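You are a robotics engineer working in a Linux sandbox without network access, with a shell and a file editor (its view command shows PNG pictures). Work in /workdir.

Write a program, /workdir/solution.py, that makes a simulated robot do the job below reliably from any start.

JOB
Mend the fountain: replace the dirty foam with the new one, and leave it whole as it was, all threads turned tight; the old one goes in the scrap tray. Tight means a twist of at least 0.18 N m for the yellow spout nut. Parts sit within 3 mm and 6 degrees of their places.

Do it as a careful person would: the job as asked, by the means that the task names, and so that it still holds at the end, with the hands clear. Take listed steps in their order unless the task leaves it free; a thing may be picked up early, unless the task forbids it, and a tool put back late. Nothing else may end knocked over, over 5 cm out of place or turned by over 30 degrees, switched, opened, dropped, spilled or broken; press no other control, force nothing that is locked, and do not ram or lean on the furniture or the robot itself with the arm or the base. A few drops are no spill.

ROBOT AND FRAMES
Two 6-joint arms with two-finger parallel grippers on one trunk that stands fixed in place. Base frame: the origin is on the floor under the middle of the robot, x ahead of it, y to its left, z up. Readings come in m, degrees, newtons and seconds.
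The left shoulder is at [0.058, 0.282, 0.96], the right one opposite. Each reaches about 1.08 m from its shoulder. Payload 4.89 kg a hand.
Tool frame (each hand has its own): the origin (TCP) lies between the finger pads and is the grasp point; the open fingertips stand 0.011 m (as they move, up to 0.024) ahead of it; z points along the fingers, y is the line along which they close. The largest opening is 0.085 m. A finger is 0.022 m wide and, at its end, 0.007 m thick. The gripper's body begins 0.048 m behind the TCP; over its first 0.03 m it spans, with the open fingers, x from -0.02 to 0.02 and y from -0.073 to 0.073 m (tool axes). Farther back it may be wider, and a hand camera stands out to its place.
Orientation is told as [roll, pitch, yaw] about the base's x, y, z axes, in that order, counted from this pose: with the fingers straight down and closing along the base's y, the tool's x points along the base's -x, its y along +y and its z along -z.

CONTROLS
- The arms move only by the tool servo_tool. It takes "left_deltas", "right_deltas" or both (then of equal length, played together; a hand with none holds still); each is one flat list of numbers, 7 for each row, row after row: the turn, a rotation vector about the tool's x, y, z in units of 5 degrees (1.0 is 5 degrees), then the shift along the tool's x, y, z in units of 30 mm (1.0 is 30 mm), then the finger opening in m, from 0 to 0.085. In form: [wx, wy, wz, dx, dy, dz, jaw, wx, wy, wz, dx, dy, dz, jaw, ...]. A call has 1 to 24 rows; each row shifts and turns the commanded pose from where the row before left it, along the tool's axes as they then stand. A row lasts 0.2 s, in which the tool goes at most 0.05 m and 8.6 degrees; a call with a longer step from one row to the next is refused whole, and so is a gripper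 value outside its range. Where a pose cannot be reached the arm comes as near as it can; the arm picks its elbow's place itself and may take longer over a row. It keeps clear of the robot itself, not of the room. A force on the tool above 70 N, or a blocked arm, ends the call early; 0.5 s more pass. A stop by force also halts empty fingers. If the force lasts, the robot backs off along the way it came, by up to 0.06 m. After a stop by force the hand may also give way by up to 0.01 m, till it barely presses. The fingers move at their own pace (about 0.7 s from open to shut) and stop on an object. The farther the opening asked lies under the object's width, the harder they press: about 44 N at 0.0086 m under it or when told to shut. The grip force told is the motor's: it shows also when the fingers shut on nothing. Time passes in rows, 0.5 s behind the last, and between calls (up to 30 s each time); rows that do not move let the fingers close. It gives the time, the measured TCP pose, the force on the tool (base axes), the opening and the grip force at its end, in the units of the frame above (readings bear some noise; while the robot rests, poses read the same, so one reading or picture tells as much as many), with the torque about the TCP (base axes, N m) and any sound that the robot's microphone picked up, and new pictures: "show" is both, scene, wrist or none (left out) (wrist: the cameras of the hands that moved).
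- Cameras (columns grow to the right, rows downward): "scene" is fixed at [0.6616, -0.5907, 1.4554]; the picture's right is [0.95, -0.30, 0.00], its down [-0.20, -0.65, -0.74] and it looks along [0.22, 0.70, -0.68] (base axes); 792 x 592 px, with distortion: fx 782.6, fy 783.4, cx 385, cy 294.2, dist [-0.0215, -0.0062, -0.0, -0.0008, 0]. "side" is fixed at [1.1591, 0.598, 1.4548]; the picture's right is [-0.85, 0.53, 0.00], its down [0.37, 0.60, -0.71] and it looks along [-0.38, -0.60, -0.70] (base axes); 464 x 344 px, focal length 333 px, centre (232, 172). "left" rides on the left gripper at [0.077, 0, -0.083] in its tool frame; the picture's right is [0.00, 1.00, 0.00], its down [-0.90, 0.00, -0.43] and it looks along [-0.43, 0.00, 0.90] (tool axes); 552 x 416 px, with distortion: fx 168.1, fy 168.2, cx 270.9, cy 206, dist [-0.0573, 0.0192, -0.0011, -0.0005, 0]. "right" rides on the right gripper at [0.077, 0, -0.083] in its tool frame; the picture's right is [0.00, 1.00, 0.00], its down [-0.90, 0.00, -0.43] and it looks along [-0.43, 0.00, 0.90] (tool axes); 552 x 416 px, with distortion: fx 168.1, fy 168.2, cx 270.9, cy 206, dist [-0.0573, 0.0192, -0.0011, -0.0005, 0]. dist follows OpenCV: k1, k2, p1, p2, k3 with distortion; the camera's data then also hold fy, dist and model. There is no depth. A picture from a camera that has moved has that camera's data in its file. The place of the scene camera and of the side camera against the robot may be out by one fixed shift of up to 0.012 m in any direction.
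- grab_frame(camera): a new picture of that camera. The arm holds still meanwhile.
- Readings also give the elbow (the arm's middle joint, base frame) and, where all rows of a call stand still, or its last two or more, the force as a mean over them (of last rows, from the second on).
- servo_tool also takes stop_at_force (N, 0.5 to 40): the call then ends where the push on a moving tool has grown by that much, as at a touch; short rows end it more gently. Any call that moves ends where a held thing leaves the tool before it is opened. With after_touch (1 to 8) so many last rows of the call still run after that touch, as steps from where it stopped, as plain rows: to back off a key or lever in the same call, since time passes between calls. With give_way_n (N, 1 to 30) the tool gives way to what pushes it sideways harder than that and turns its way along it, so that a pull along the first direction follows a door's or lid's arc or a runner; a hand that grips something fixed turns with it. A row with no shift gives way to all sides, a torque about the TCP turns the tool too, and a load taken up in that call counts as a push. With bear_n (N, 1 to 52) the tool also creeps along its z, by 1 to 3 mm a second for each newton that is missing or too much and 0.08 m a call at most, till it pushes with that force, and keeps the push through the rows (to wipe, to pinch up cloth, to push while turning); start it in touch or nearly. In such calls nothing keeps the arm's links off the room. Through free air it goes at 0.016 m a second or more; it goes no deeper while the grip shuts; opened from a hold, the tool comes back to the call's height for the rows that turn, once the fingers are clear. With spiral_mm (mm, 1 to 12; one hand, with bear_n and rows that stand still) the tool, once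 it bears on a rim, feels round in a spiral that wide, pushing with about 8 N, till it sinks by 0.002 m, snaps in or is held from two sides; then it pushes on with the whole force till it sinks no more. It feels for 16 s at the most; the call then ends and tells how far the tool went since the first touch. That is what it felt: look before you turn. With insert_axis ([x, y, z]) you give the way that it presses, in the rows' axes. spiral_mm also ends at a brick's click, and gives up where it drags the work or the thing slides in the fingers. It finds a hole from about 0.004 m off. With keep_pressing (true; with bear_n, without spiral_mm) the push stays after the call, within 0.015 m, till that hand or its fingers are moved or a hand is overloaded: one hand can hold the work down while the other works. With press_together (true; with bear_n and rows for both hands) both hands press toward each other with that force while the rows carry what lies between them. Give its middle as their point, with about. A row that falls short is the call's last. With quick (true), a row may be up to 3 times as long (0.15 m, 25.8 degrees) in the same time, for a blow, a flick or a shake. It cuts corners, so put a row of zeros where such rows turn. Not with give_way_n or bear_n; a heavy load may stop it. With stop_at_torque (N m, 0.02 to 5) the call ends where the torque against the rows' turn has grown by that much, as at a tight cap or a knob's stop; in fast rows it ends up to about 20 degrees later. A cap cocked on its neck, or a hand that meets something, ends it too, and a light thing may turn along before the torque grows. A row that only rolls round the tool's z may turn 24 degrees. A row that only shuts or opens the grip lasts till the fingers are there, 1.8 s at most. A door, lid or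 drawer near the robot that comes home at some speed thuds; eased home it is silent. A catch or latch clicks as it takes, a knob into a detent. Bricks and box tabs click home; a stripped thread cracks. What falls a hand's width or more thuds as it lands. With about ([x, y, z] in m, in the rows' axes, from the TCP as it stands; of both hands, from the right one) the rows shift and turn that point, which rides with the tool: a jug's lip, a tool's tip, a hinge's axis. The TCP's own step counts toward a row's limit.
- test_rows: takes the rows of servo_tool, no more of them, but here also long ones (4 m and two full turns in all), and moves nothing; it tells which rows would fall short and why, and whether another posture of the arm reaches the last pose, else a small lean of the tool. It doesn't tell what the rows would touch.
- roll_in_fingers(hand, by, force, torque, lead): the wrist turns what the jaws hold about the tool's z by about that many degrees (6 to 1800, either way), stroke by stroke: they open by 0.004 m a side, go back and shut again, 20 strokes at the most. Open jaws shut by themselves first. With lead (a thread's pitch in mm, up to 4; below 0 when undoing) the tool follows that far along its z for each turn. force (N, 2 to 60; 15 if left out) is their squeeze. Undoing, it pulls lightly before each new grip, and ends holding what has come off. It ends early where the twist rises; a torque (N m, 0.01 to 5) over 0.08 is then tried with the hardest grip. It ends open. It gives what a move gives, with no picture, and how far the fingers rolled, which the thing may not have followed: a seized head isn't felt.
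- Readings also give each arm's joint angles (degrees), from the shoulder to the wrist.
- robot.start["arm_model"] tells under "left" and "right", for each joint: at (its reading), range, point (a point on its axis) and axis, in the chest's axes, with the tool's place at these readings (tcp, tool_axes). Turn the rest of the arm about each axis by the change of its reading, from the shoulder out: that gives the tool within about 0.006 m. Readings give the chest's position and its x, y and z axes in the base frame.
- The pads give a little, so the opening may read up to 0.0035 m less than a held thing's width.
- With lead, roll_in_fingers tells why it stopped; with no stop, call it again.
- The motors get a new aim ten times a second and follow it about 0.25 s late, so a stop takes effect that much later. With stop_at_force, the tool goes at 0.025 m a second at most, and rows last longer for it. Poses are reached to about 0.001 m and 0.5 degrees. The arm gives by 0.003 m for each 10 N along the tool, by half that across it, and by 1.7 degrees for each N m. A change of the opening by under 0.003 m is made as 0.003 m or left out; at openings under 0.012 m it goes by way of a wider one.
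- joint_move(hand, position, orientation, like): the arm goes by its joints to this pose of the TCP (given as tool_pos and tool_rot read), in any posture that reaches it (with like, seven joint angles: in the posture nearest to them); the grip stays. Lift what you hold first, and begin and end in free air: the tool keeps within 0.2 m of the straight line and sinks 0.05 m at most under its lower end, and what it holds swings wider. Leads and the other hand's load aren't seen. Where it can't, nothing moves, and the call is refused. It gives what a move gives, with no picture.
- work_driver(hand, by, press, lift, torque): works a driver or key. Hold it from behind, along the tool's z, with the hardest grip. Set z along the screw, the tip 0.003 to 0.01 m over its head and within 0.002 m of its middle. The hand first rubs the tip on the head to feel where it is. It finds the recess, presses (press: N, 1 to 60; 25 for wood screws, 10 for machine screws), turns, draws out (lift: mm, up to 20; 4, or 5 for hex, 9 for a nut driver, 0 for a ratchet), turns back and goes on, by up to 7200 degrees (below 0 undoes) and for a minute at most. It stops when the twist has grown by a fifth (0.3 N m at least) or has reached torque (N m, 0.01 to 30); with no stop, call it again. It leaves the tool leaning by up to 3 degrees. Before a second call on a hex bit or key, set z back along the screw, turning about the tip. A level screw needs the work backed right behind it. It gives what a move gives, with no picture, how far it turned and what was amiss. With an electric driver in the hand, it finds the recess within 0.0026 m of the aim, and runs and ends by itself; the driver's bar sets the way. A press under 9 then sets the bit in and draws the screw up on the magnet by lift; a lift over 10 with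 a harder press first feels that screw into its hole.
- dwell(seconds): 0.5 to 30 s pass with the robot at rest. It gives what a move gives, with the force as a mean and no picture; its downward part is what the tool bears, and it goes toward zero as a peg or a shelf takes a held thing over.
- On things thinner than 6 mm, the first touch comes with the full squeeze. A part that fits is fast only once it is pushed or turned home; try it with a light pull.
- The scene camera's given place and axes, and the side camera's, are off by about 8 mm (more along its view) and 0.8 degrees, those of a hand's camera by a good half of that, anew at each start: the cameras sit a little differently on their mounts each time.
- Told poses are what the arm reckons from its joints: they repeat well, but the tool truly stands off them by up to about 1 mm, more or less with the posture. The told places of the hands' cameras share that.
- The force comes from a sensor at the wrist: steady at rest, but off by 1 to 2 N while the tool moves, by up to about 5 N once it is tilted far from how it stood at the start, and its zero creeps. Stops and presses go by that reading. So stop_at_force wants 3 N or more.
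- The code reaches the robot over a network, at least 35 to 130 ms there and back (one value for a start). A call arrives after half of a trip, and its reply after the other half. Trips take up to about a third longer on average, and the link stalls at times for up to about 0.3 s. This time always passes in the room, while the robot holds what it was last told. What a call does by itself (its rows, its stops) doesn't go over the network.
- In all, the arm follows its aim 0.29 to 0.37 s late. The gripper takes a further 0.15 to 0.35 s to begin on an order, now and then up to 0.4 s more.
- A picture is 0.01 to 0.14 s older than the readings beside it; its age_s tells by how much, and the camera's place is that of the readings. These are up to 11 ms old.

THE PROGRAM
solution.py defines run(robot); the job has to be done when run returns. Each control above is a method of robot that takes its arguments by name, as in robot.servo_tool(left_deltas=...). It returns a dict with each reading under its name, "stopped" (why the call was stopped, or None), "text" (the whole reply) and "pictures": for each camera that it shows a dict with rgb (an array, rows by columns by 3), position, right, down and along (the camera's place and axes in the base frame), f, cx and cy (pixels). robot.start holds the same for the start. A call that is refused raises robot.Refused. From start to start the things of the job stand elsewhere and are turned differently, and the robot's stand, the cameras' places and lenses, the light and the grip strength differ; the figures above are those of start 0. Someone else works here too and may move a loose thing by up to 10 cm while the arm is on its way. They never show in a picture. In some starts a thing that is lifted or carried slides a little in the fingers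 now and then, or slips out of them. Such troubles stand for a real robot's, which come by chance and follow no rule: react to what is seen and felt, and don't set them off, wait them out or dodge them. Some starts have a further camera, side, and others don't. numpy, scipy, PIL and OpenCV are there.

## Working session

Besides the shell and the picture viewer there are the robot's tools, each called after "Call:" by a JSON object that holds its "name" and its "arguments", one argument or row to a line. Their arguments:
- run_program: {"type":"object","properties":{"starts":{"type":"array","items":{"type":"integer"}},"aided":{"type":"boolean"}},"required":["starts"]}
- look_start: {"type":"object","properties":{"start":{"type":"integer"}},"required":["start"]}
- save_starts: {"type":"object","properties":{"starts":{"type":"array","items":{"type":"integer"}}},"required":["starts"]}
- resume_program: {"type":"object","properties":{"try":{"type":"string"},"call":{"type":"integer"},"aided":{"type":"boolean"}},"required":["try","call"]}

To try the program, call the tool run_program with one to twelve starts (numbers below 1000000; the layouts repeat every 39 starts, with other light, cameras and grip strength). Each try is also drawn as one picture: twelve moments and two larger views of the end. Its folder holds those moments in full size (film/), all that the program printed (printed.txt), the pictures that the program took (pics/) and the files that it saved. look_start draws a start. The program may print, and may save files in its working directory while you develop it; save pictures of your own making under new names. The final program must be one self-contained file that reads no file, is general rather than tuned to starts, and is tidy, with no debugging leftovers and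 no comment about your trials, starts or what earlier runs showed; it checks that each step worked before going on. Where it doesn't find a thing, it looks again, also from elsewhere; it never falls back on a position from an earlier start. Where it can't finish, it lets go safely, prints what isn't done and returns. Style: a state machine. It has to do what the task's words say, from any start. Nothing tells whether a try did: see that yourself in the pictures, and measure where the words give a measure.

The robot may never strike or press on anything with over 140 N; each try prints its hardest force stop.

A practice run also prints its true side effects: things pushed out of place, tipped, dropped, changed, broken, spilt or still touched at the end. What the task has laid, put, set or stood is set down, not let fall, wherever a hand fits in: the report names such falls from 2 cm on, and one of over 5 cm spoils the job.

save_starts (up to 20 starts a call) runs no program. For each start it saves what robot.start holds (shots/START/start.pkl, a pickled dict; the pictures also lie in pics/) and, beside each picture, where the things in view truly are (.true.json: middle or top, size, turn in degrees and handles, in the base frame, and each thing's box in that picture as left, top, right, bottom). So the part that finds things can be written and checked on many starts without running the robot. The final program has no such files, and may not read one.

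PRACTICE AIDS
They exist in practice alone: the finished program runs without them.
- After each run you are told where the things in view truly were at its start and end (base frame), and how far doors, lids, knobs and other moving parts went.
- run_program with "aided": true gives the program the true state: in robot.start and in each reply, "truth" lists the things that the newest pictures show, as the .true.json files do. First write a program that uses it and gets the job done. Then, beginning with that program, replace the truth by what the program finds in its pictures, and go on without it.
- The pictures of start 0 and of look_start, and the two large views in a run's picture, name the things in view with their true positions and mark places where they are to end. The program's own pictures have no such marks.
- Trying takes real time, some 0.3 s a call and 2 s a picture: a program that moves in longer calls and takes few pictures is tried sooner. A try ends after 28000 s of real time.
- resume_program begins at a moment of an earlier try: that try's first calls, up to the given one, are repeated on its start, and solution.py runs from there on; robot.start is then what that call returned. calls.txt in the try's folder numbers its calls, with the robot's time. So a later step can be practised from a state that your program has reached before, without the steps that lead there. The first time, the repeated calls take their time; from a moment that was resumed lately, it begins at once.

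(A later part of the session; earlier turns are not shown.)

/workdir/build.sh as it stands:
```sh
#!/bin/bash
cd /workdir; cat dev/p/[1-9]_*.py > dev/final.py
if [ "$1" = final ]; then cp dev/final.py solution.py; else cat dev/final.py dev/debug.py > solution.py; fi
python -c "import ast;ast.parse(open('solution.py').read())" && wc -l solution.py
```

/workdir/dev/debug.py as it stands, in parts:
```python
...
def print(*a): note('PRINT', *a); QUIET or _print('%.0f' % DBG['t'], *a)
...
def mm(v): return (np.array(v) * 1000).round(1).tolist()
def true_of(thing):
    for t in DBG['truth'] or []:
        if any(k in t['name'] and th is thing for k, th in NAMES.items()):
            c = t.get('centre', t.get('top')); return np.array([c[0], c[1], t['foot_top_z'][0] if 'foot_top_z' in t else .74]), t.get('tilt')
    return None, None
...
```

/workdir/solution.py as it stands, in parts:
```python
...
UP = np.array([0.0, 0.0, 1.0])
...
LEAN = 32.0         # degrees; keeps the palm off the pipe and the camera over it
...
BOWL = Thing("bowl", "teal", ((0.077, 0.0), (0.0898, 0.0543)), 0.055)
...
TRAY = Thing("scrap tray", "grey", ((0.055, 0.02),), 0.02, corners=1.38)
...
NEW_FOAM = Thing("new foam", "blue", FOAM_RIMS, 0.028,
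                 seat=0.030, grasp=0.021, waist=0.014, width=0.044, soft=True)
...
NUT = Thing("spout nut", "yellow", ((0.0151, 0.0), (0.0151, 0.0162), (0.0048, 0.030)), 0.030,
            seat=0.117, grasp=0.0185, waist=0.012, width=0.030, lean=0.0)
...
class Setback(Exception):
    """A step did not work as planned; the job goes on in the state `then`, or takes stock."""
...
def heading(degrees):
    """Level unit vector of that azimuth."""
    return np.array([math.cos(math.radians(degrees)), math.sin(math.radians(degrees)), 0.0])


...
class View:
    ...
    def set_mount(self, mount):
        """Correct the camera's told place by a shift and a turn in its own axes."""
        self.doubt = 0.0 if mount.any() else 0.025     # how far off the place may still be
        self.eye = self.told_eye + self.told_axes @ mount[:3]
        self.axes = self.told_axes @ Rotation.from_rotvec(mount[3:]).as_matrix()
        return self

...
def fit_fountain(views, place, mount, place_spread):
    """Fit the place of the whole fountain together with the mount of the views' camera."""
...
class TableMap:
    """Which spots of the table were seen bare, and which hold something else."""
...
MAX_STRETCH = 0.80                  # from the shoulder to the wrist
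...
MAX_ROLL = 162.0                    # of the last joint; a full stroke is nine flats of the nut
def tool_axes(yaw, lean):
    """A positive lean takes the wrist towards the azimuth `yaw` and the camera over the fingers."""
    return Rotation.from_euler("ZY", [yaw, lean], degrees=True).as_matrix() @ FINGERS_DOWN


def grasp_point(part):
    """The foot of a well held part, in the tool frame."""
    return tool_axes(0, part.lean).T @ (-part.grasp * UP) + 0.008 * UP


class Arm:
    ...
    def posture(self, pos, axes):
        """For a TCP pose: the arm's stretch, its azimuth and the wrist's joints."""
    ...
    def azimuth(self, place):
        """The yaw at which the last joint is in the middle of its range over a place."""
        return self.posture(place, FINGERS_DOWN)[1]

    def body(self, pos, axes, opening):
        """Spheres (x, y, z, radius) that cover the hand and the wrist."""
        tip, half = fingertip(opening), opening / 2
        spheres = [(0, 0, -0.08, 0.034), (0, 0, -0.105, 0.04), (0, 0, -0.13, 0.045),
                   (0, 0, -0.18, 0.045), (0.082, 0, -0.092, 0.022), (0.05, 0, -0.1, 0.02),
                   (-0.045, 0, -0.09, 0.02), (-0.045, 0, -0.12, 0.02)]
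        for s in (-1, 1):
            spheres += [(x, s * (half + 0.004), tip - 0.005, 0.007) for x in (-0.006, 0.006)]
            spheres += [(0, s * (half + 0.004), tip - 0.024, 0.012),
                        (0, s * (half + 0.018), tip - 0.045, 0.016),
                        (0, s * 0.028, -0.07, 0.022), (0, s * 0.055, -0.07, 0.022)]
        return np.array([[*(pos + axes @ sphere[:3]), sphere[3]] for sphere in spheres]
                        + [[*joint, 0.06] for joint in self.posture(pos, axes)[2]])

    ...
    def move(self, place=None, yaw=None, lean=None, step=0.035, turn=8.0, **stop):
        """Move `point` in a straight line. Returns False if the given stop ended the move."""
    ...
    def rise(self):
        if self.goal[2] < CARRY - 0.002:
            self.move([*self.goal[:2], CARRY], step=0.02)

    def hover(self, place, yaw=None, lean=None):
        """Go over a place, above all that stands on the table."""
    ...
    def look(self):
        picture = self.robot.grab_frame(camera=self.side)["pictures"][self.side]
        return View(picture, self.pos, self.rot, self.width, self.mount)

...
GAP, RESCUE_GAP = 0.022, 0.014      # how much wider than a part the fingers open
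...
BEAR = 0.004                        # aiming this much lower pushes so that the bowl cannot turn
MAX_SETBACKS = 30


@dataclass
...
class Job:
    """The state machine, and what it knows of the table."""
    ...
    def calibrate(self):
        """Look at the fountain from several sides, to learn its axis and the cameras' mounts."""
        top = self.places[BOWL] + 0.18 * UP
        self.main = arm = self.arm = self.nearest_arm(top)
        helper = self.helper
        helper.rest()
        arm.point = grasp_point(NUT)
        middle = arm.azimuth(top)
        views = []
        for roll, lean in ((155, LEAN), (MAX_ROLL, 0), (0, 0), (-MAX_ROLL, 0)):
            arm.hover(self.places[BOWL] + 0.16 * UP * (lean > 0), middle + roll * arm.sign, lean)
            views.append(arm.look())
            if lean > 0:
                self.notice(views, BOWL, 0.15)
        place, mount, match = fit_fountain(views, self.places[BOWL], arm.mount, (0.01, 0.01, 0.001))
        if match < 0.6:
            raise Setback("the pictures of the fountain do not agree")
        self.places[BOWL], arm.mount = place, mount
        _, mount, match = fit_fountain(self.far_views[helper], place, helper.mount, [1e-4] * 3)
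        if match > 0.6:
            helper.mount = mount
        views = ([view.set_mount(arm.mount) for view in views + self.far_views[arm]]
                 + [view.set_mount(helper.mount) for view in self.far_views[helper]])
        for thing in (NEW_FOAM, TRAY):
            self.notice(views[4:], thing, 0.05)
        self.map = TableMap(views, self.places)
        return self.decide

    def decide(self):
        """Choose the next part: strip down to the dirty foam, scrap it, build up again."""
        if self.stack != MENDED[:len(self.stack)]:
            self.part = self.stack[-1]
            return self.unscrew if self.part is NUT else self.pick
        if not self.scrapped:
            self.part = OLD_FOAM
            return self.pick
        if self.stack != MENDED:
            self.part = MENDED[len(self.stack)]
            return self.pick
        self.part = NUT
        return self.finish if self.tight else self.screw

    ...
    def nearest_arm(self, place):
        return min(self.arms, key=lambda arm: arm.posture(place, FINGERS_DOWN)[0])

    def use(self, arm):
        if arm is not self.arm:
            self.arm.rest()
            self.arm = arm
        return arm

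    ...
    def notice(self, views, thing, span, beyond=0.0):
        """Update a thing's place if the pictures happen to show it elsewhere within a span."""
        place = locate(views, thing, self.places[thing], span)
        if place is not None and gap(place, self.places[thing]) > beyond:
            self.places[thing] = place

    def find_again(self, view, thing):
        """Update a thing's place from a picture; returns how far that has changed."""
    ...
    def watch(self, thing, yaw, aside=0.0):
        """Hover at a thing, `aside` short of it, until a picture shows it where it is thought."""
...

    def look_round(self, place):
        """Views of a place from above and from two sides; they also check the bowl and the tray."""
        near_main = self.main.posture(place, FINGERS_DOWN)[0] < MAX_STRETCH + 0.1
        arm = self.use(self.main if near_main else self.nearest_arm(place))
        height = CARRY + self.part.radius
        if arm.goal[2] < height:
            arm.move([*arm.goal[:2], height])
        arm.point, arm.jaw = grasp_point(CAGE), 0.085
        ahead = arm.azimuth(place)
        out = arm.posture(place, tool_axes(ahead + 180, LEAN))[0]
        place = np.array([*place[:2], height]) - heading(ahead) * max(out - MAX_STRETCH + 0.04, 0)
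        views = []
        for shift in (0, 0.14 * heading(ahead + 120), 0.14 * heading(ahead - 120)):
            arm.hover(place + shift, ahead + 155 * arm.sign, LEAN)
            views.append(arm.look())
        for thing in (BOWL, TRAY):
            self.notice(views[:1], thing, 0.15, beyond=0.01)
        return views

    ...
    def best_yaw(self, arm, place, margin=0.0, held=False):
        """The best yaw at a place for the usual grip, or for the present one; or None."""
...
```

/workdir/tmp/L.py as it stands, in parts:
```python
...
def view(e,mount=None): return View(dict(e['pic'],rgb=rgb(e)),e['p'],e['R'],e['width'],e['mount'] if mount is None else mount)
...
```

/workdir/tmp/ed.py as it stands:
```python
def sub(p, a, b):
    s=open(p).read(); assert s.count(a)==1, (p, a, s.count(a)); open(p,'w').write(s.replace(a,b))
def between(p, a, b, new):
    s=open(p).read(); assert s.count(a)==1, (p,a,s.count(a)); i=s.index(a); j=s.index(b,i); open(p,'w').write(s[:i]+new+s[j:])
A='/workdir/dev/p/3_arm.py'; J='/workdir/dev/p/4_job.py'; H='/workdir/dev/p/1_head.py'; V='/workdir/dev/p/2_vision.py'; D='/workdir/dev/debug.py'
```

```bash
cd /workdir && cat dev/p/2_vision.py; grep -nE "open\(|pickle|truth|DEBUG|debug|TODO" solution.py
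```

```text
# ----------------------------------------------------------------------- vision

# ln(red / green) and ln(blue / green), both counted from the table's.
COLOURS = {"table": (0.0, 0.0), "teal": (-0.17, 0.23), "blue": (-0.48, 0.46),
           "yellow": (0.27, -0.7), "grey": (0.1, 0.15), "brown": (0.23, -0.09)}
CIRCLE = np.array([heading(a) for a in range(360)])
NORMALS = CIRCLE[::4, :2]


def level_grid(xs, ys, z):
    return np.stack(np.meshgrid(xs, ys, [z], indexing="ij"), -1)[:, :, 0]


MAP_CELL = 0.005
TABLE_GRID = level_grid(np.arange(0.5, 1.2, MAP_CELL), np.arange(-0.6, 0.8, MAP_CELL), TABLE)


def likeness(colour, name):
    """How much nearer the colours are to the named one than to any other, 0 to 1."""
    away = {key: np.hypot(colour[..., 0] - a, colour[..., 1] - b)
            for key, (a, b) in COLOURS.items()}
    own = away.pop(name)
    other = np.min(list(away.values()), 0)
    return np.clip(0.5 + (other - own) / (other + own + 1e-6), 0, 1)


def commonest(colours):
    """The commonest hue among the colours, with its usual brightness."""
    if not len(colours):
        return 0.0
    edges = np.arange(-0.6, 0.6, 0.01)
    count = cv2.GaussianBlur(np.histogram2d(*colours.T[:2], [edges, edges])[0], (0, 0), 1.5)
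    hue = edges[list(np.unravel_index(count.argmax(), count.shape))] + 0.005
    away = np.linalg.norm(colours[:, :2] - hue, axis=1)
    return np.median(colours[away < away.min() + 0.05], 0)


def outline(thing):
    """Points about a round thing's foot whose hull is its outline."""
    return np.vstack([CIRCLE * r + UP * h for r, h in thing.rims])


def fingertip(width):
    """How far the fingertips stand ahead of the TCP at an opening."""
    return math.sqrt(0.0572 ** 2 - (width / 2 - 0.0049) ** 2) - 0.0321


def hand_blocks(width):
    """Corners, in the tool frame, of convex blocks that cover the gripper."""
    tip, half = fingertip(width), width / 2
    one_side = [
        [(0.011, half, tip), (0.011, half + 0.008, tip),
         (0.011, half, tip - 0.04), (0.012, half + 0.014, tip - 0.04)],
        [(0.014, half, tip - 0.038), (0.014, half + 0.026, tip - 0.036),
         (0.014, half + 0.034, tip - 0.052), (0.02, 0.073, -0.08), (0.02, 0.01, -0.08)],
        [(0.02, half - 0.003, tip - 0.044), (0.02, half + 0.014, tip - 0.042),
         (0.02, 0.03, -0.08), (0.02, 0.004, -0.08)],
        [(0.013, 0.0, -0.05), (0.013, 0.03, -0.05), (0.028, 0.04, -0.07),
         (0.05, 0.12, -0.085), (0.05, 0.0, -0.085)]]
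    return [np.array([(sx * x, sy * y, z) for x, y, z in block for sx in (-1, 1)])
            for block in one_side for sy in (-1, 1)]


class View:
    """A picture of a hand camera, with its colours balanced and the hand masked out."""

    def __init__(self, picture, pos, rot, width, mount):
        self.lens = picture
        self.rgb = picture["rgb"].astype(np.float32)
        self.told_eye = np.array(picture["position"])
        self.told_axes = np.array([picture["right"], picture["down"], picture["along"]]).T
        self.set_mount(mount)
        self.clear = np.ones(self.rgb.shape[:2], np.uint8)
        self.clear[[0, -1]] = self.clear[:, [0, -1]] = 0
        for block in hand_blocks(width):
            self.hide(pos + np.vstack([block, (block[:, None] + block).reshape(-1, 3) / 2]) @ rot.T)
        red, green, blue = np.moveaxis(cv2.GaussianBlur(self.rgb, (0, 0), 0.7) + 4, -1, 0)
        self.colour = np.log(np.stack([red / green, blue / green, (red + green + blue) / 3], -1))
        colour, seen = self.colours_at(TABLE_GRID)
        self.colour -= commonest(colour[seen & (TABLE_GRID[..., 0] > TABLE_EDGE)])

    def set_mount(self, mount):
        """Correct the camera's told place by a shift and a turn in its own axes."""
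        self.doubt = 0.0 if mount.any() else 0.025     # how far off the place may still be
        self.eye = self.told_eye + self.told_axes @ mount[:3]
        self.axes = self.told_axes @ Rotation.from_rotvec(mount[3:]).as_matrix()
        return self

    def hide(self, points):
        hull = cv2.convexHull(self.project(points).round().astype(np.int32))
        cv2.fillConvexPoly(self.clear, hull, 0)
        cv2.polylines(self.clear, [hull], True, 0, 4)

    def without(self, points):
        """The same view with the hull of these points masked out too."""
        view = copy.copy(self)
        view.clear = self.clear.copy()
        view.hide(points)
        return view

    def project(self, points):
        lens = self.lens
        local = (points - self.eye) @ self.axes
        depth = np.maximum(local[..., 2], 1e-3)
        x, y = local[..., 0] / depth, local[..., 1] / depth
        k1, k2, p1, p2, k3 = lens.get("dist", np.zeros(5))
        r = np.minimum(x * x + y * y, 6.0)
        gain = 1 + r * (k1 + r * (k2 + r * k3))
        fx, fy = lens["f"], lens.get("fy", lens["f"])
        u = lens["cx"] + fx * (x * gain + 2 * p1 * x * y + p2 * (r + 2 * x * x))
        v = lens["cy"] + fy * (y * gain + 2 * p2 * x * y + p1 * (r + 2 * y * y))
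        return np.clip(np.stack([u, v], -1), -3000, 3000)

    @staticmethod
    def sample(image, pixels):
        """The image's values at a two-dimensional array of pixels."""
        return cv2.remap(image, pixels.astype(np.float32), None, cv2.INTER_LINEAR)

    def sees(self, pixels):
        return self.sample(self.clear, pixels) > 0

    def colours_at(self, grid):
        pixels = self.project(grid)
        return self.sample(self.colour, pixels), self.sees(pixels)

    def edges(self, points, colour, reach):
        """Where a colour ends near the outline of the points, along each of the NORMALS.

        Returns the outline's points (as indices), the edge's pixels, which edges
        were found, and which parts of the outline are in sight.
        """
        pixels = self.project(points)
        index = np.argmax(pixels @ NORMALS.T, 0)
        steps = np.arange(-reach - 2, reach + 2.01, 0.25)
        rays = pixels[index][:, None] + steps[:, None] * NORMALS[:, None]
        like = likeness(self.sample(self.colour, rays), colour)
        fall = like[:, :-16] - like[:, 16:]
        best = np.argmax(fall + like[:, 5:-11] - like[:, 11:-5], 1)
        edge = pixels[index] + steps[best + 8, None] * NORMALS
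        seen = self.sees(np.stack([edge, pixels[index]], 1)).all(1)
        found = seen & (fall[np.arange(len(best)), best] > 0.4)
        if found.any():
            edge += self.edge_shift(edge, found)[:, None] * NORMALS
        return index, edge, found, seen

    def edge_shift(self, edge, found):
        """Shift to where half of the background shows, whatever the light on the thing."""
        steps = np.arange(-4, 4.01, 0.25)
        rgb = self.sample(self.rgb, edge[:, None] + steps[:, None] * NORMALS[:, None])
        inner, outer = steps <= -2.5, steps >= 2.5
        own = np.median(rgb[found][:, inner].mean(1), 0) + 1e-3
        own /= np.linalg.norm(own)
        ground = rgb[:, outer].mean(1)
        ground -= np.outer(ground @ own, own)
        share = np.einsum("nsc,nc->ns", rgb, ground) / ((ground ** 2).sum(1)[:, None] + 1e-6)
        base = share[:, inner].mean(1, keepdims=True)
        share = np.clip((share - base) / np.maximum(1 - base, 0.2), 0, 1)
        return (0.5 - share[:, np.abs(steps) <= 2.5]).sum(1) * 0.25


def fit(model, guess, spread, reaches=(10, 5, 3, 2)):
    """Fit outlines to edges; model(x) lists (view, points, colour).

    Returns x and the share of the outlines in sight that lies on an edge.
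    """
    guess, weight = np.array(guess, float), np.array(spread, float) ** -2
    x = guess.copy()

    def misses(x, edges):
        pairs = zip(model(x), edges)
        return np.concatenate([((view.project(points[index]) - edge) * NORMALS).sum(1)[found]
                               for (view, points, _), (index, edge, found, _) in pairs])

    for reach in reaches:
        edges = [view.edges(points, colour, reach) for view, points, colour in model(x)]
        if sum(found.sum() for _, _, found, _ in edges) < 10:
            return guess, 0.0
        for _ in range(4):
            miss = misses(x, edges)
            slope = np.stack([misses(x + d, edges) - miss for d in np.eye(len(x)) * 1e-5], 1) / 1e-5
            trust = 4 / (1 + (miss / max(0.35, 2 * np.median(np.abs(miss)))) ** 2) ** 2
            x -= np.linalg.solve(slope.T @ (slope * trust[:, None]) + np.diag(weight),
                                 slope.T @ (trust * miss) + weight * (x - guess))
    in_sight = sum(seen.sum() for _, _, _, seen in edges)
    return x, (np.abs(misses(x, edges)) < 1.0).sum() / max(in_sight, 30 * len(edges))


def measure(view, thing, place, spread=(0.01, 0.01, 1e-5), points=None):
    """The exact place of an upright round thing that is about there, and how well it fits."""
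    points = outline(thing) if points is None else points
    return fit(lambda x: [(view, x + points, thing.colour)], place, spread)


def patches(view, thing, around, span):
    """Places near `around` that show the thing's colour in its shape and size, with scores."""
    radius, top = max(thing.rims)
    level = around[2] + np.mean([h for _, h in thing.rims])
    cell = radius / 14 * (view.eye[2] - level) / (view.eye[2] - around[2] - top)
    steps = np.arange(-span - 22 * cell, span + 22 * cell, cell)
    grid = level_grid(around[0] + steps, around[1] + steps, level)
    colour, seen = view.colours_at(grid)
    in_shade = (colour[..., 2] > thing.shade[0]) & (colour[..., 2] < thing.shade[1])
    own, ground = likeness(colour, thing.colour) * in_shade, likeness(colour, "table")
    if thing is BOWL:
        own = own + 0.7 * likeness(colour, "grey")      # the dish covers much of it
    else:
        ground = ground + likeness(colour, "teal") + (span < 0.05) * likeness(colour, "grey")
    own, ground = own * seen, ground * seen

    def mean(image, ring):
        return cv2.filter2D(image.astype(np.float32), -1, ring / ring.sum(),
                            borderType=cv2.BORDER_CONSTANT)

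    def scores(size):
        inside, outside = (size > 0.5) & (size <= 1), (size > 1) & (size < 1.4)
        seen_in, seen_out = (np.maximum(mean(seen, ring), 0.35) for ring in (inside, outside))
        contrast = mean(own, inside) / seen_in - mean(own, outside) / seen_out
        on_ground = mean(ground, outside) > 0.3 * seen_out
        return (contrast - 0.15 * (2 - seen_in - seen_out)) * on_ground

    u, v = np.mgrid[-28:29, -28:29] / 14
    if thing is TRAY:
        score = np.max([scores(np.maximum(abs(c * u + s * v), abs(c * v - s * u)))
                        for c, s, _ in CIRCLE[:90:9]], 0)
    else:
        score = scores(np.hypot(u, v))
    peaks = (score > 0.25) & (score == cv2.dilate(score, np.ones((21, 21), np.uint8)))
    found = [(np.array([x, y, around[2]]), s) for (x, y, _), s in zip(grid[peaks], score[peaks])]
    return sorted(found, key=lambda patch: -patch[1])[:3]


def locate(views, thing, around, span):
    """Place of an upright thing within `span` of `around`, at that height; None if not seen."""
    best, best_score = None, 0.72 if thing is TRAY else 0.2
    for view in views:
        for place, score in patches(view, thing, around, span):
            if thing is not TRAY:
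                free, match = measure(view, thing, place, (0.01, 0.01, 0.003))
                leeway = 0.06 * np.linalg.norm(view.eye - free) + view.doubt
                sized = abs(free[2] - around[2]) < leeway
                score *= match * sized * (match > (0.35 if thing is BOWL else 0.5))
                place, _ = measure(view, thing, [*free[:2], around[2]])
            if score > best_score and gap(place, around) < span:
                best, best_score = place, score
    return best


def lumps(views, part, table):
    """Points over the marked cells of the table at which all views show the part's colour."""
    grid = TABLE_GRID[:, :, None] + np.arange(0.008, 0.15, MAP_CELL)[:, None] * UP
    votes = count = 0
    for view in views:
        colour, seen = view.colours_at(grid.reshape(len(grid), -1, 3))
        votes, count = votes + likeness(colour, part.colour) * seen, count + seen
    solid = ((votes / np.maximum(count, 2)) ** 4).reshape(grid.shape[:3])
    size = part.radius / MAP_CELL
    score = (ndimage.gaussian_filter(solid, size / 2, mode="constant")
             - ndimage.gaussian_filter(solid, [size * 1.5, size * 1.5, size / 2], mode="constant"))
    peaks = (score > 0.1) & (score == ndimage.maximum_filter(score, 7)) & table[..., None]
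    return grid[peaks][np.argsort(-score[peaks])][:4]


def posed(part, pose):
    """A part's outline at a pose: the place of its waist, then a rotation vector."""
    return pose[:3] + Rotation.from_rotvec(pose[3:6]).apply(outline(part)[::6] - UP * part.waist)


def axis_of(pose):
    return Rotation.from_rotvec(pose[3:6]).apply(UP)


def fit_pose(views, part, lump):
    """The pose in which a part best covers its colour round a lump, and how well it fits."""
    square = np.stack(np.mgrid[-20:21, -20:21], -1)
    samples, shown = [], []
    for view in views:
        step = view.lens["f"] * (part.radius + 0.005) / ((lump - view.eye) @ view.axes[:, 2]) / 12
        pixels = view.project(lump) + square * step
        seen = view.sees(pixels)
        samples.append((view, step, pixels[seen] @ NORMALS[::2].T))
        shown += list(likeness(view.sample(view.colour, pixels), part.colour)[seen])
    shown = np.array(shown)

    def misses(pose):
        points = posed(part, pose)
        outside = [(along - (view.project(points) @ NORMALS[::2].T).max(0)).max(1) / step
                   for view, step, along in samples]
        return np.append(np.clip(0.5 - np.concatenate(outside) / 2, 0, 1) - shown, pose[5])

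    tilts = (1.0, 1.6, 2.2) if part is NUT else (1.0,)
    turns = [np.zeros(3)] + [tilt * heading(a) for tilt in tilts for a in range(0, 360, 72)]
    fits = [optimize.least_squares(misses, [*lump, *turn], x_scale=[0.003] * 3 + [0.2] * 3,
                                   max_nfev=25, ftol=1e-3) for turn in turns]
    # Seen end on, an upright nut looks like one on its tip, where it could not stay.
    best = min(fits, key=lambda found: found.cost * (1 + (axis_of(found.x)[2] < -0.85)))
    spread = [0.01] * 3 + [0.01 if part is NUT else 0.3] * 2 + [0.001]
    pose, match = fit(lambda pose: [(view, posed(part, pose), part.colour) for view in views],
                      best.x, spread, reaches=(5, 3, 3, 2))
    return pose, match * (1 - np.abs(best.fun).sum() / (shown.sum() + 300))


def find_stray(views, part, table, top):
    """Waist and axis of a part that may lie anyhow; None if it is not seen.

    Where its two ends look alike, the one that points more towards `top` is its top.
    """
    fits = [fit_pose(views, part, lump) for lump in lumps(views, part, table)]
    pose, match = max(fits, key=lambda found: found[1], default=(None, 0.0))
    if match < 0.4:
        return None
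    waist, axis = pose[:3], axis_of(pose)
    if part is CAGE and abs(axis[2]) > 0.7:
        # Only its top has a bore, which is darker than what lies round it.
        ends = waist + np.outer([1, -1], axis * part.waist)
        light = sum(view.colours_at(ends[None])[0][0, :, 2] for view in views)
        top = axis * (light[1] - light[0])
    return waist, -axis if part is not NUT and axis @ top < 0 else axis


def fit_fountain(views, place, mount, place_spread):
    """Fit the place of the whole fountain together with the mount of the views' camera."""
    shapes = [(outline(thing) + UP * thing.seat, thing.colour) for thing in (BOWL, DISH, NUT)]

    def model(x):
        return [(view, x[:3] + points, colour)
                for view in [copy.copy(view).set_mount(x[3:]) for view in views]
                for points, colour in shapes]

    x, match = fit(model, [*place, *mount], [*place_spread, 0.003, 0.003, 0.007, *[0.007] * 3],
                   reaches=(14, 10, 7, 5, 3, 2))
    return x[:3], x[3:], match


class TableMap:
    """Which spots of the table were seen bare, and which hold something else."""

    def __init__(self, views, places):
        bare = np.zeros(TABLE_GRID.shape[:2], bool)
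        shown = bare.copy()
        for view in views:
            colour, seen = view.colours_at(TABLE_GRID)
            sure = seen & (cv2.blur(likeness(colour, "table") * seen, (3, 3)) > 0.8)
            bare |= sure
            shown |= seen
        for thing, place in places.items():
            away = np.linalg.norm((TABLE_GRID - place)[..., :2], axis=-1)
            bare |= away < 1.45 * thing.radius + 0.015      # known things are kept off otherwise
        bare = cv2.medianBlur(bare.astype(np.uint8), 3)
        self.room = cv2.distanceTransform(np.pad(bare, 1), cv2.DIST_L2, 5)[1:-1, 1:-1] * MAP_CELL
        # What is not table beyond the fountain may stand up, as the leaflet does.
        beyond = TABLE_GRID[..., 0] > places[BOWL][0]
        self.walls = TABLE_GRID[shown & beyond & (bare == 0)][::3]

    def spots(self, room):
        return TABLE_GRID[::3, ::3][self.room[::3, ::3] > room]
```

View /workdir/runs/035_start6084/film.png

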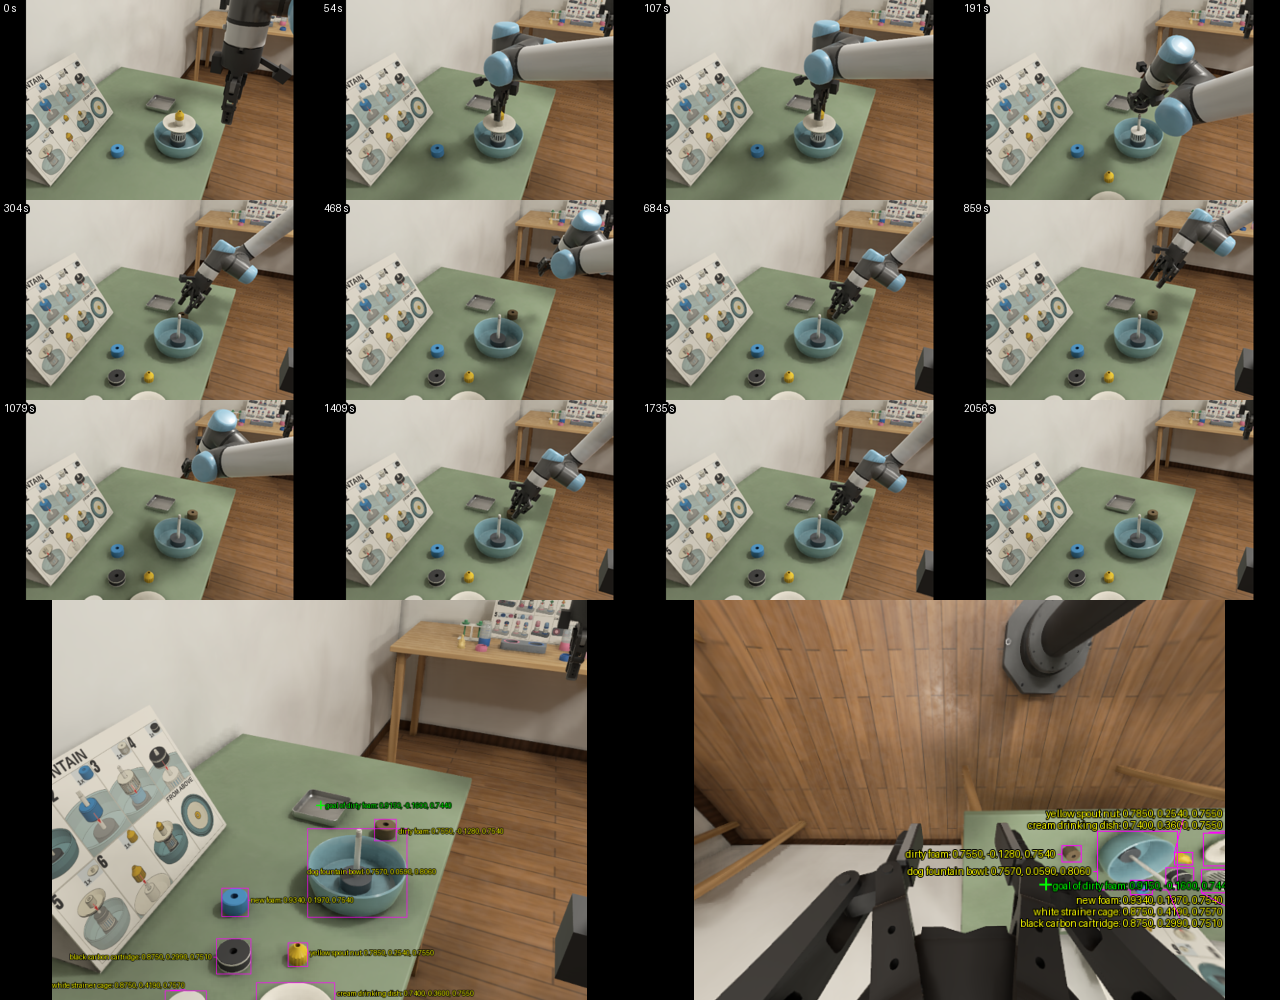

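```bash
cd /workdir && ./build.sh && echo "MAX_SETBACKS = 4" >> solution.py
```

```text
1425 solution.py
```

Call:
{"name": "run_program", "arguments": {
  "starts": [6084],
  "aided": true
}}

```text
start 6084: the program ran to its end; ended at 695 s after 362 calls; force stops 0; side effects: none; picture: runs/036_start6084/film.png
truly, at the start (base frame, m): dog fountain bowl middle [0.757, 0.059, 0.806], turned -96.0 degrees; new foam middle [0.934, 0.197, 0.754], turned 178.0 degrees; white strainer cage middle [0.757, 0.059, 0.787], turned -96.0 degrees; black carbon cartridge middle [0.757, 0.059, 0.816], turned -96.0 degrees; cream drinking dish middle [0.757, 0.059, 0.842], turned -96.0 degrees; yellow spout nut middle [0.757, 0.059, 0.872], turned -96.0 degrees; dirty foam middle [0.757, 0.059, 0.784], turned -96.0 degrees; scrap tray top [0.915, -0.16, 0.744], turned -90.0 degrees; scrap tray middle [0.915, -0.16, 0.75], turned -90.0 degrees
truly, at the end (base frame, m): dog fountain bowl middle [0.759, 0.059, 0.806], turned -97.0 degrees; new foam middle [0.759, 0.059, 0.784], turned 172.0 degrees; white strainer cage middle [0.76, 0.059, 0.787], turned -97.0 degrees; black carbon cartridge middle [0.76, 0.059, 0.816], turned -98.0 degrees; cream drinking dish middle [0.759, 0.059, 0.842], turned -98.0 degrees; yellow spout nut middle [0.759, 0.059, 0.872], turned -19.0 degrees; dirty foam middle [0.917, -0.157, 0.758], turned -111.0 degrees; scrap tray top [0.915, -0.16, 0.744], turned -90.0 degrees
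691 The spout nut is turned tight to 0.29 N m.
695 The fountain is whole, and the dirty foam is in the tray.
```

```bash
cd /workdir && grep -E "fountain \[|STATE|hold dirty|locate dirty" runs/036_start6084/trace.txt | grep -E "fountain|dirty" | cut -c1-170; ls runs/035_start6084/pics | wc -l; ls runs/035_start6084/pics | head -100 | tr '\n' ' '; cat runs/035_start6084/pics/$(ls runs/035_start6084/pics | grep right.json | sed -n 4p)
```

```text
  31.4 #16   fountain [757.7, 59.5, 741.0] [4.2, 1.4, -4.0, 5.6, -1.2, 0.6] 0.81
  31.4 #16   fountain [757.7, 59.5, 741.0] [2.2, 3.1, 1.1, 0.7, -8.3, -0.3] 0.74
 246.7 #130 STATE pick dirty foam left
 251.5 #133   locate dirty foam [757.8, 59.6, 771.0] err [-0.2, 0.6, 1.0] tilt 0
 265.3 #140 STATE lift dirty foam left
 271.9 #143   hold dirty foam slide [-0.8, -1.0, -0.5] err [1.3, 0.6, 1.5] tilt 0
 271.9 #143 STATE park dirty foam left
 275.6 #146   hold dirty foam slide [-1.1, -1.2, -0.7] err [1.1, 1.4, 2.5] tilt 0
 285.1 #152   locate dirty foam [754.4, -136.1, 741.0] err [0.4, 0.9, 1.0] tilt 0
 285.1 #152 STATE pick dirty foam left
 295.4 #155   locate dirty foam [753.7, -141.2, 741.0] err [-0.3, -4.2, 1.0] tilt 0
 297.3 #157   locate dirty foam [753.5, -142.9, 741.0] err [-0.5, -5.9, 1.0] tilt 0
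 305.2 #162 STATE lift dirty foam right
 307.7 #164   hold dirty foam slide [0.5, 4.7, 0.3] err [-0.4, -6.5, 2.0] tilt 1
 307.7 #164 STATE scrap dirty foam right
 310.8 #167   hold dirty foam slide [0.7, 4.8, 0.4] err [-0.2, -5.9, 3.3] tilt 0
 314.2 #170   hold dirty foam slide [0.9, 5.4, 0.5] err [-0.0, -6.3, 4.2] tilt 1
 324.8 #176   locate dirty foam [915.4, -162.2, 744.0] err [-1.6, -5.2, 0.0] tilt 0
406
000_left.json 000_left.png 000_right.json 000_right.png 000_scene.json 000_scene.png 000_side.json 000_side.png 003_left.json 003_left.png 004_right.json 004_right.png 010_left.json 010_left.png 012_left.json 012_left.png 016_left.json 016_left.png 020_left.json 020_left.png 024_left.json 024_left.png 082_left.json 082_left.png 084_left.json 084_left.png 091_left.json 091_left.png 096_left.json 096_left.png 1002_right.json 1002_right.png 1014_left.json 1014_left.png 1017_left.json 1017_left.png 1020_left.json 1020_left.png 1024_right.json 1024_right.png 1026_right.json 1026_right.png 1033_right.json 1033_right.png 103_left.json 103_left.png 1044_left.json 1044_left.png 1047_left.json 1047_left.png 1050_left.json 1050_left.png 1054_right.json 1054_right.png 1056_right.json 1056_right.png 1064_right.json 1064_right.png 107_left.json 107_left.png 114_left.json 114_left.png 117_left.json 117_left.png 125_left.json 125_left.png 128_left.json 128_left.png 135_left.json 135_left.png 139_left.json 139_left.png 149_left.json 149_left.png 152_left.json 152_left.png 159_left.json 159_left.png 162_left.json 162_left.png 174_left.json 174_left.png 178_left.json 178_left.png 184_left.json 184_left.png 189_right.json 189_right.png 191_right.json 191_right.png 195_right.json 195_right.png 197_right.json 197_right.png 205_right.json 205_right.png 219_left.json 219_left.png 222_left.json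 222_left.png {"position": [0.7694, -0.1175, 1.0324], "right": [0.6097, -0.7926, 0.0043], "down": [-0.7877, -0.6064, -0.1084], "along": [0.0886, 0.0628, -0.9941], "f": 168.1, "cx": 270.9, "cy": 206.0, "fy": 168.2, "dist": [-0.0573, 0.0192, -0.0011, -0.0005, 0], "model": "radial", "age_s": 0.024}
```

```bash
cd /workdir && for d in runs/02[0-9]_* runs/03[0-9]_*; do [ -f $d/trace.txt ] || continue; n=$(grep -c "STATE .* right" $d/trace.txt); [ $n -gt 0 ] || continue; echo "$d $(grep ' fountain \[' $d/trace.txt | sed -n 2p | sed 's/.*\] \[/[/') :: $(awk '/STATE/{r=($NF=="right")} /\. r at/{rr=1} /\. l at/{rr=0} /hold dirty/&&rr{print}' $d/trace.txt | head -1 | sed 's/.*slide//')"; done | cut -c1-190 | tail -30
```

```text
runs/022_start1002 [1.5, 0.5, -8.7, 5.1, 5.4, -3.0] 0.77 ::  [-0.3, 1.3, -0.2] err [-1.9, -2.5, 0.3] tilt 0
runs/022_start1017 [2.0, 1.2, -3.2, -3.7, 6.2, 1.8] 0.71 ::  [0.9, 0.7, 0.5] err [0.5, 0.2, 0.8] tilt 0
runs/022_start1709 [-0.6, 1.0, -3.7, -5.1, -3.8, -3.2] 0.74 ::  [0.5, -0.0, 0.3] err [-0.4, -0.3, 2.6] tilt 0
runs/022_start1810 [-1.6, 0.9, -2.3, -1.2, 4.4, 2.6] 0.71 ::  [0.3, 1.6, 0.2] err [2.7, -0.3, 0.1] tilt 0
runs/022_start1911 [-1.8, 0.3, 4.0, 3.4, -12.3, -2.2] 0.74 :: 
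runs/022_start2025 [0.3, 2.6, -2.0, 9.7, 4.4, 0.0] 0.73 ::  [-6.5, 0.9, 9.9] err [0.6, -1.1, 1.0] tilt 3
runs/022_start2028 [1.6, -0.9, -1.7, 3.4, 2.7, -1.7] 0.73 ::  [0.5, 1.9, 0.3] err [1.7, -0.6, 0.0] tilt 0
runs/023_start3 [-0.6, -3.8, 0.5, 0.2, -1.0, 4.5] 0.73 :: 
runs/023_start4 [-2.6, -2.9, -0.4, 0.9, -5.4, -6.0] 0.77 ::  [0.2, -1.4, 0.1] err [0.2, 1.8, 0.8] tilt 0
runs/024_start3001 [0.5, -0.3, 2.4, -4.2, -4.3, -0.8] 0.73 ::  [-0.0, -1.7, -0.0] 
runs/024_start3027 [-0.9, 0.4, -4.9, -4.9, 2.0, -2.0] 0.75 ::  [0.1, -1.4, 0.1] 
runs/024_start3046 [0.4, -2.9, -5.2, -0.5, 10.5, -7.2] 0.76 ::  [-0.2, -1.7, -0.1] 
runs/024_start3062 [0.2, -0.3, 0.9, -3.5, -2.7, -1.1] 0.75 ::  [0.3, 0.8, 0.2] 
runs/024_start3075 [-2.4, -3.5, -1.2, 1.4, 1.8, -5.4] 0.73 ::  [-2.1, -0.3, 3.3] 
runs/024_start3088 [-3.6, -0.1, -5.0, -3.7, 1.6, 0.6] 0.77 ::  [0.7, 1.5, 0.4] 
runs/024_start3090 [-0.8, -0.2, -4.7, 1.3, 7.8, 0.6] 0.77 ::  [0.3, -0.2, 0.2] 
runs/024_start3103 [0.1, -0.2, -1.2, -5.4, 2.8, -0.6] 0.77 ::  [0.5, -0.9, 0.3] 
runs/025_start0 [-0.7, 2.9, -0.0, -0.2, -9.0, -0.0] 0.71 ::  [0.6, 3.2, 0.4] err [1.2, -2.1, 0.9] tilt 0
runs/025_start3 [-0.4, -3.5, -0.3, 0.7, -0.2, 4.6] 0.74 ::  [1.3, -1.1, 0.8] err [-0.6, 0.8, 2.3] tilt 1
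runs/025_start9 [-3.4, -0.9, -1.4, 4.9, 1.5, 2.9] 0.76 ::  [0.3, -1.3, 0.2] err [0.1, 0.9, 0.1] tilt 0
runs/026_start16 [1.0, 1.8, -9.6, -9.3, 0.7, 2.5] 0.76 ::  [0.7, -0.6, 0.4] err [-1.5, 0.8, 0.0] tilt 0
runs/026_start21 [-2.3, -1.1, 2.5, -2.2, -0.2, 0.7] 0.76 ::  [0.3, -1.0, 0.2] err [-3.2, -0.4, -0.3] tilt 0
runs/028_start3116 [0.9, -0.7, -8.5, -6.6, -3.2, -5.5] 0.75 ::  [0.2, 0.3, 0.1] err [-0.3, -0.8, -0.6] tilt 0
runs/028_start4014 [4.2, 0.2, 0.2, 2.8, 3.2, -1.5] 0.79 ::  [1.0, -0.2, 0.6] err [2.0, 1.3, 0.4] tilt 0
runs/032_start3116 [-1.0, -1.4, -8.6, -7.7, -0.7, -4.5] 0.75 ::  [0.6, -1.2, 0.4] err [-0.7, 1.1, 0.9] tilt 0
runs/032_start4042 [1.5, 0.2, -6.1, -10.9, 5.3, -0.1] 0.78 ::  [-0.1, -2.4, -0.1] err [-0.9, 2.2, 1.1] tilt 0
runs/032_start4049 [-0.8, 1.2, -3.9, -2.5, 4.2, 4.2] 0.79 ::  [0.0, 1.5, 0.0] err [-0.0, -2.1, -0.2] tilt 0
runs/036_start6084 [2.2, 3.1, 1.1, 0.7, -8.3, -0.3] 0.74 ::  [0.5, 4.7, 0.3] err [-0.4, -6.5, 2.0] tilt 1
```

```bash
cd /workdir && cat > tmp/e5.py <<'E'
from ed import *
between(J, '''        top = self.places[BOWL] + 0.18 * UP
''', '''    def decide(self):''', '''        self.main = main = self.arm = self.nearest_arm(self.places[BOWL] + 0.18 * UP)
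        helper = self.helper
        beside = helper.within_reach(self.places[BOWL] + 0.16 * UP, 0.0)
        helper_views = [self.look_from(helper, beside, roll) for roll in HELPER_ROLLS]
        views = [self.look_from(main, self.places[BOWL] + 0.16 * UP, 155, LEAN)]
        self.notice(views, BOWL, 0.15)
        views += [self.look_from(main, self.places[BOWL], roll) for roll in (MAX_ROLL, 0, -MAX_ROLL)]
        place, mount, match = fit_fountain(views, self.places[BOWL], main.mount, (0.01, 0.01, 0.001))
        if match < 0.6:
            raise Setback("the pictures of the fountain do not agree")
        self.places[BOWL], main.mount = place, mount
        _, mount, match = fit_fountain(helper_views + self.far_views[helper], place, helper.mount,
                                       [1e-4] * 3)
        if match > 0.6:
            helper.mount = mount
        far_views = [view.set_mount(arm.mount) for arm in self.arms for view in self.far_views[arm]]
        for thing in (NEW_FOAM, TRAY):
            self.notice(far_views, thing, 0.05)
        self.map = TableMap([view.set_mount(main.mount) for view in views] + far_views, self.places)
        return self.decide

''')
sub(J, '''    def look_round(self, place):''', '''    def look_from(self, arm, place, roll, lean=0.0):
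        """A picture from over a place, with the last joint rolled so far from its middle."""
        self.use(arm).point = grasp_point(NUT)
        arm.hover(place, arm.azimuth(place) + roll * arm.sign, lean)
        return arm.look()

    def look_round(self, place):''')
sub(J, '''        ahead = arm.azimuth(place)
        out = arm.posture(place, tool_axes(ahead + 180, LEAN))[0]
        place = np.array([*place[:2], height]) - heading(ahead) * max(out - MAX_STRETCH + 0.04, 0)
''', '''        ahead = arm.azimuth(place)
        place = np.array([*arm.within_reach(place, LEAN)[:2], height])
''')
sub(A, '''    def body(self, pos, axes, opening):''', '''    def within_reach(self, place, lean):
        """The place nearest to a given one that the hand reaches at a lean, whatever its yaw."""
        ahead = self.azimuth(place)
        stretch = self.posture(place, tool_axes(ahead + 180, lean))[0]
        return place - heading(ahead) * max(stretch - MAX_STRETCH + 0.04, 0)

    def body(self, pos, axes, opening):''')
sub(J, '''MAX_SETBACKS = 30
''', '''MAX_SETBACKS = 30
HELPER_ROLLS = (-120, -60, 0, 60, 120)
''')
E
cd tmp && python e5.py && cd .. && cat > dev/exp8.py <<'E'

def decide(self):
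    self.part = NEW_FOAM; arm = self.helper; place = self.places[NEW_FOAM]
    if self.best_yaw(arm, place) is None: print('unreachable'); return None
    self.use(arm); arm.point = grasp_point(NEW_FOAM); arm.jaw = NEW_FOAM.width + GAP
    self.watch(NEW_FOAM, self.best_yaw(arm, place)); arm.move(self.places[NEW_FOAM] + 0.045 * UP); self.find_again(arm.look(), NEW_FOAM)
    print('err', mm(self.places[NEW_FOAM] - true_of(NEW_FOAM)[0])); arm.rise()
Job.decide = decide
E
./build.sh && cat dev/exp8.py >> solution.py; cat tmp/L.py | head -20
```

```text
1432 solution.py
import sys,pickle,time,glob
exec(''.join(open(f).read() for f in sorted(glob.glob('/workdir/dev/p/[1-9]_*.py'))))
np.set_printoptions(precision=2,suppress=True,linewidth=200)
NAMES={'new':NEW_FOAM,'dirty':OLD_FOAM,'cage':CAGE,'cartridge':CARTRIDGE,'dish':DISH,'nut':NUT,'bowl':BOWL,'tray':TRAY}
def true_places(e):
    out={}
    for t in e['truth'] or []:
        for k,th in NAMES.items():
            if k in t['name']:
                c=t.get('centre',t.get('top')); out[th]=np.array([c[0],c[1],t['foot_top_z'][0] if 'foot_top_z' in t else .74])
    return out
def log(run): return pickle.load(open(f'/workdir/runs/{run}/log.pkl','rb'))
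def rgb(e): return cv2.imdecode(e['pic']['png'],1)
def view(e,mount=None): return View(dict(e['pic'],rgb=rgb(e)),e['p'],e['R'],e['width'],e['mount'] if mount is None else mount)
def sheet(items,out='/workdir/tmp/a.png',crop=(90,380,130,420),s=1,n=6):
    o=[]
    for e in items:
        im=rgb(e)[:,:,::-1]
        if crop: im=im[crop[0]:crop[1],crop[2]:crop[3]]
        im=cv2.resize(im,None,fx=s,fy=s,interpolation=cv2.INTER_CUBIC); cv2.putText(im,e['tag'],(4,16),0,0.55,(0,0,255),2); o.append(im)
```

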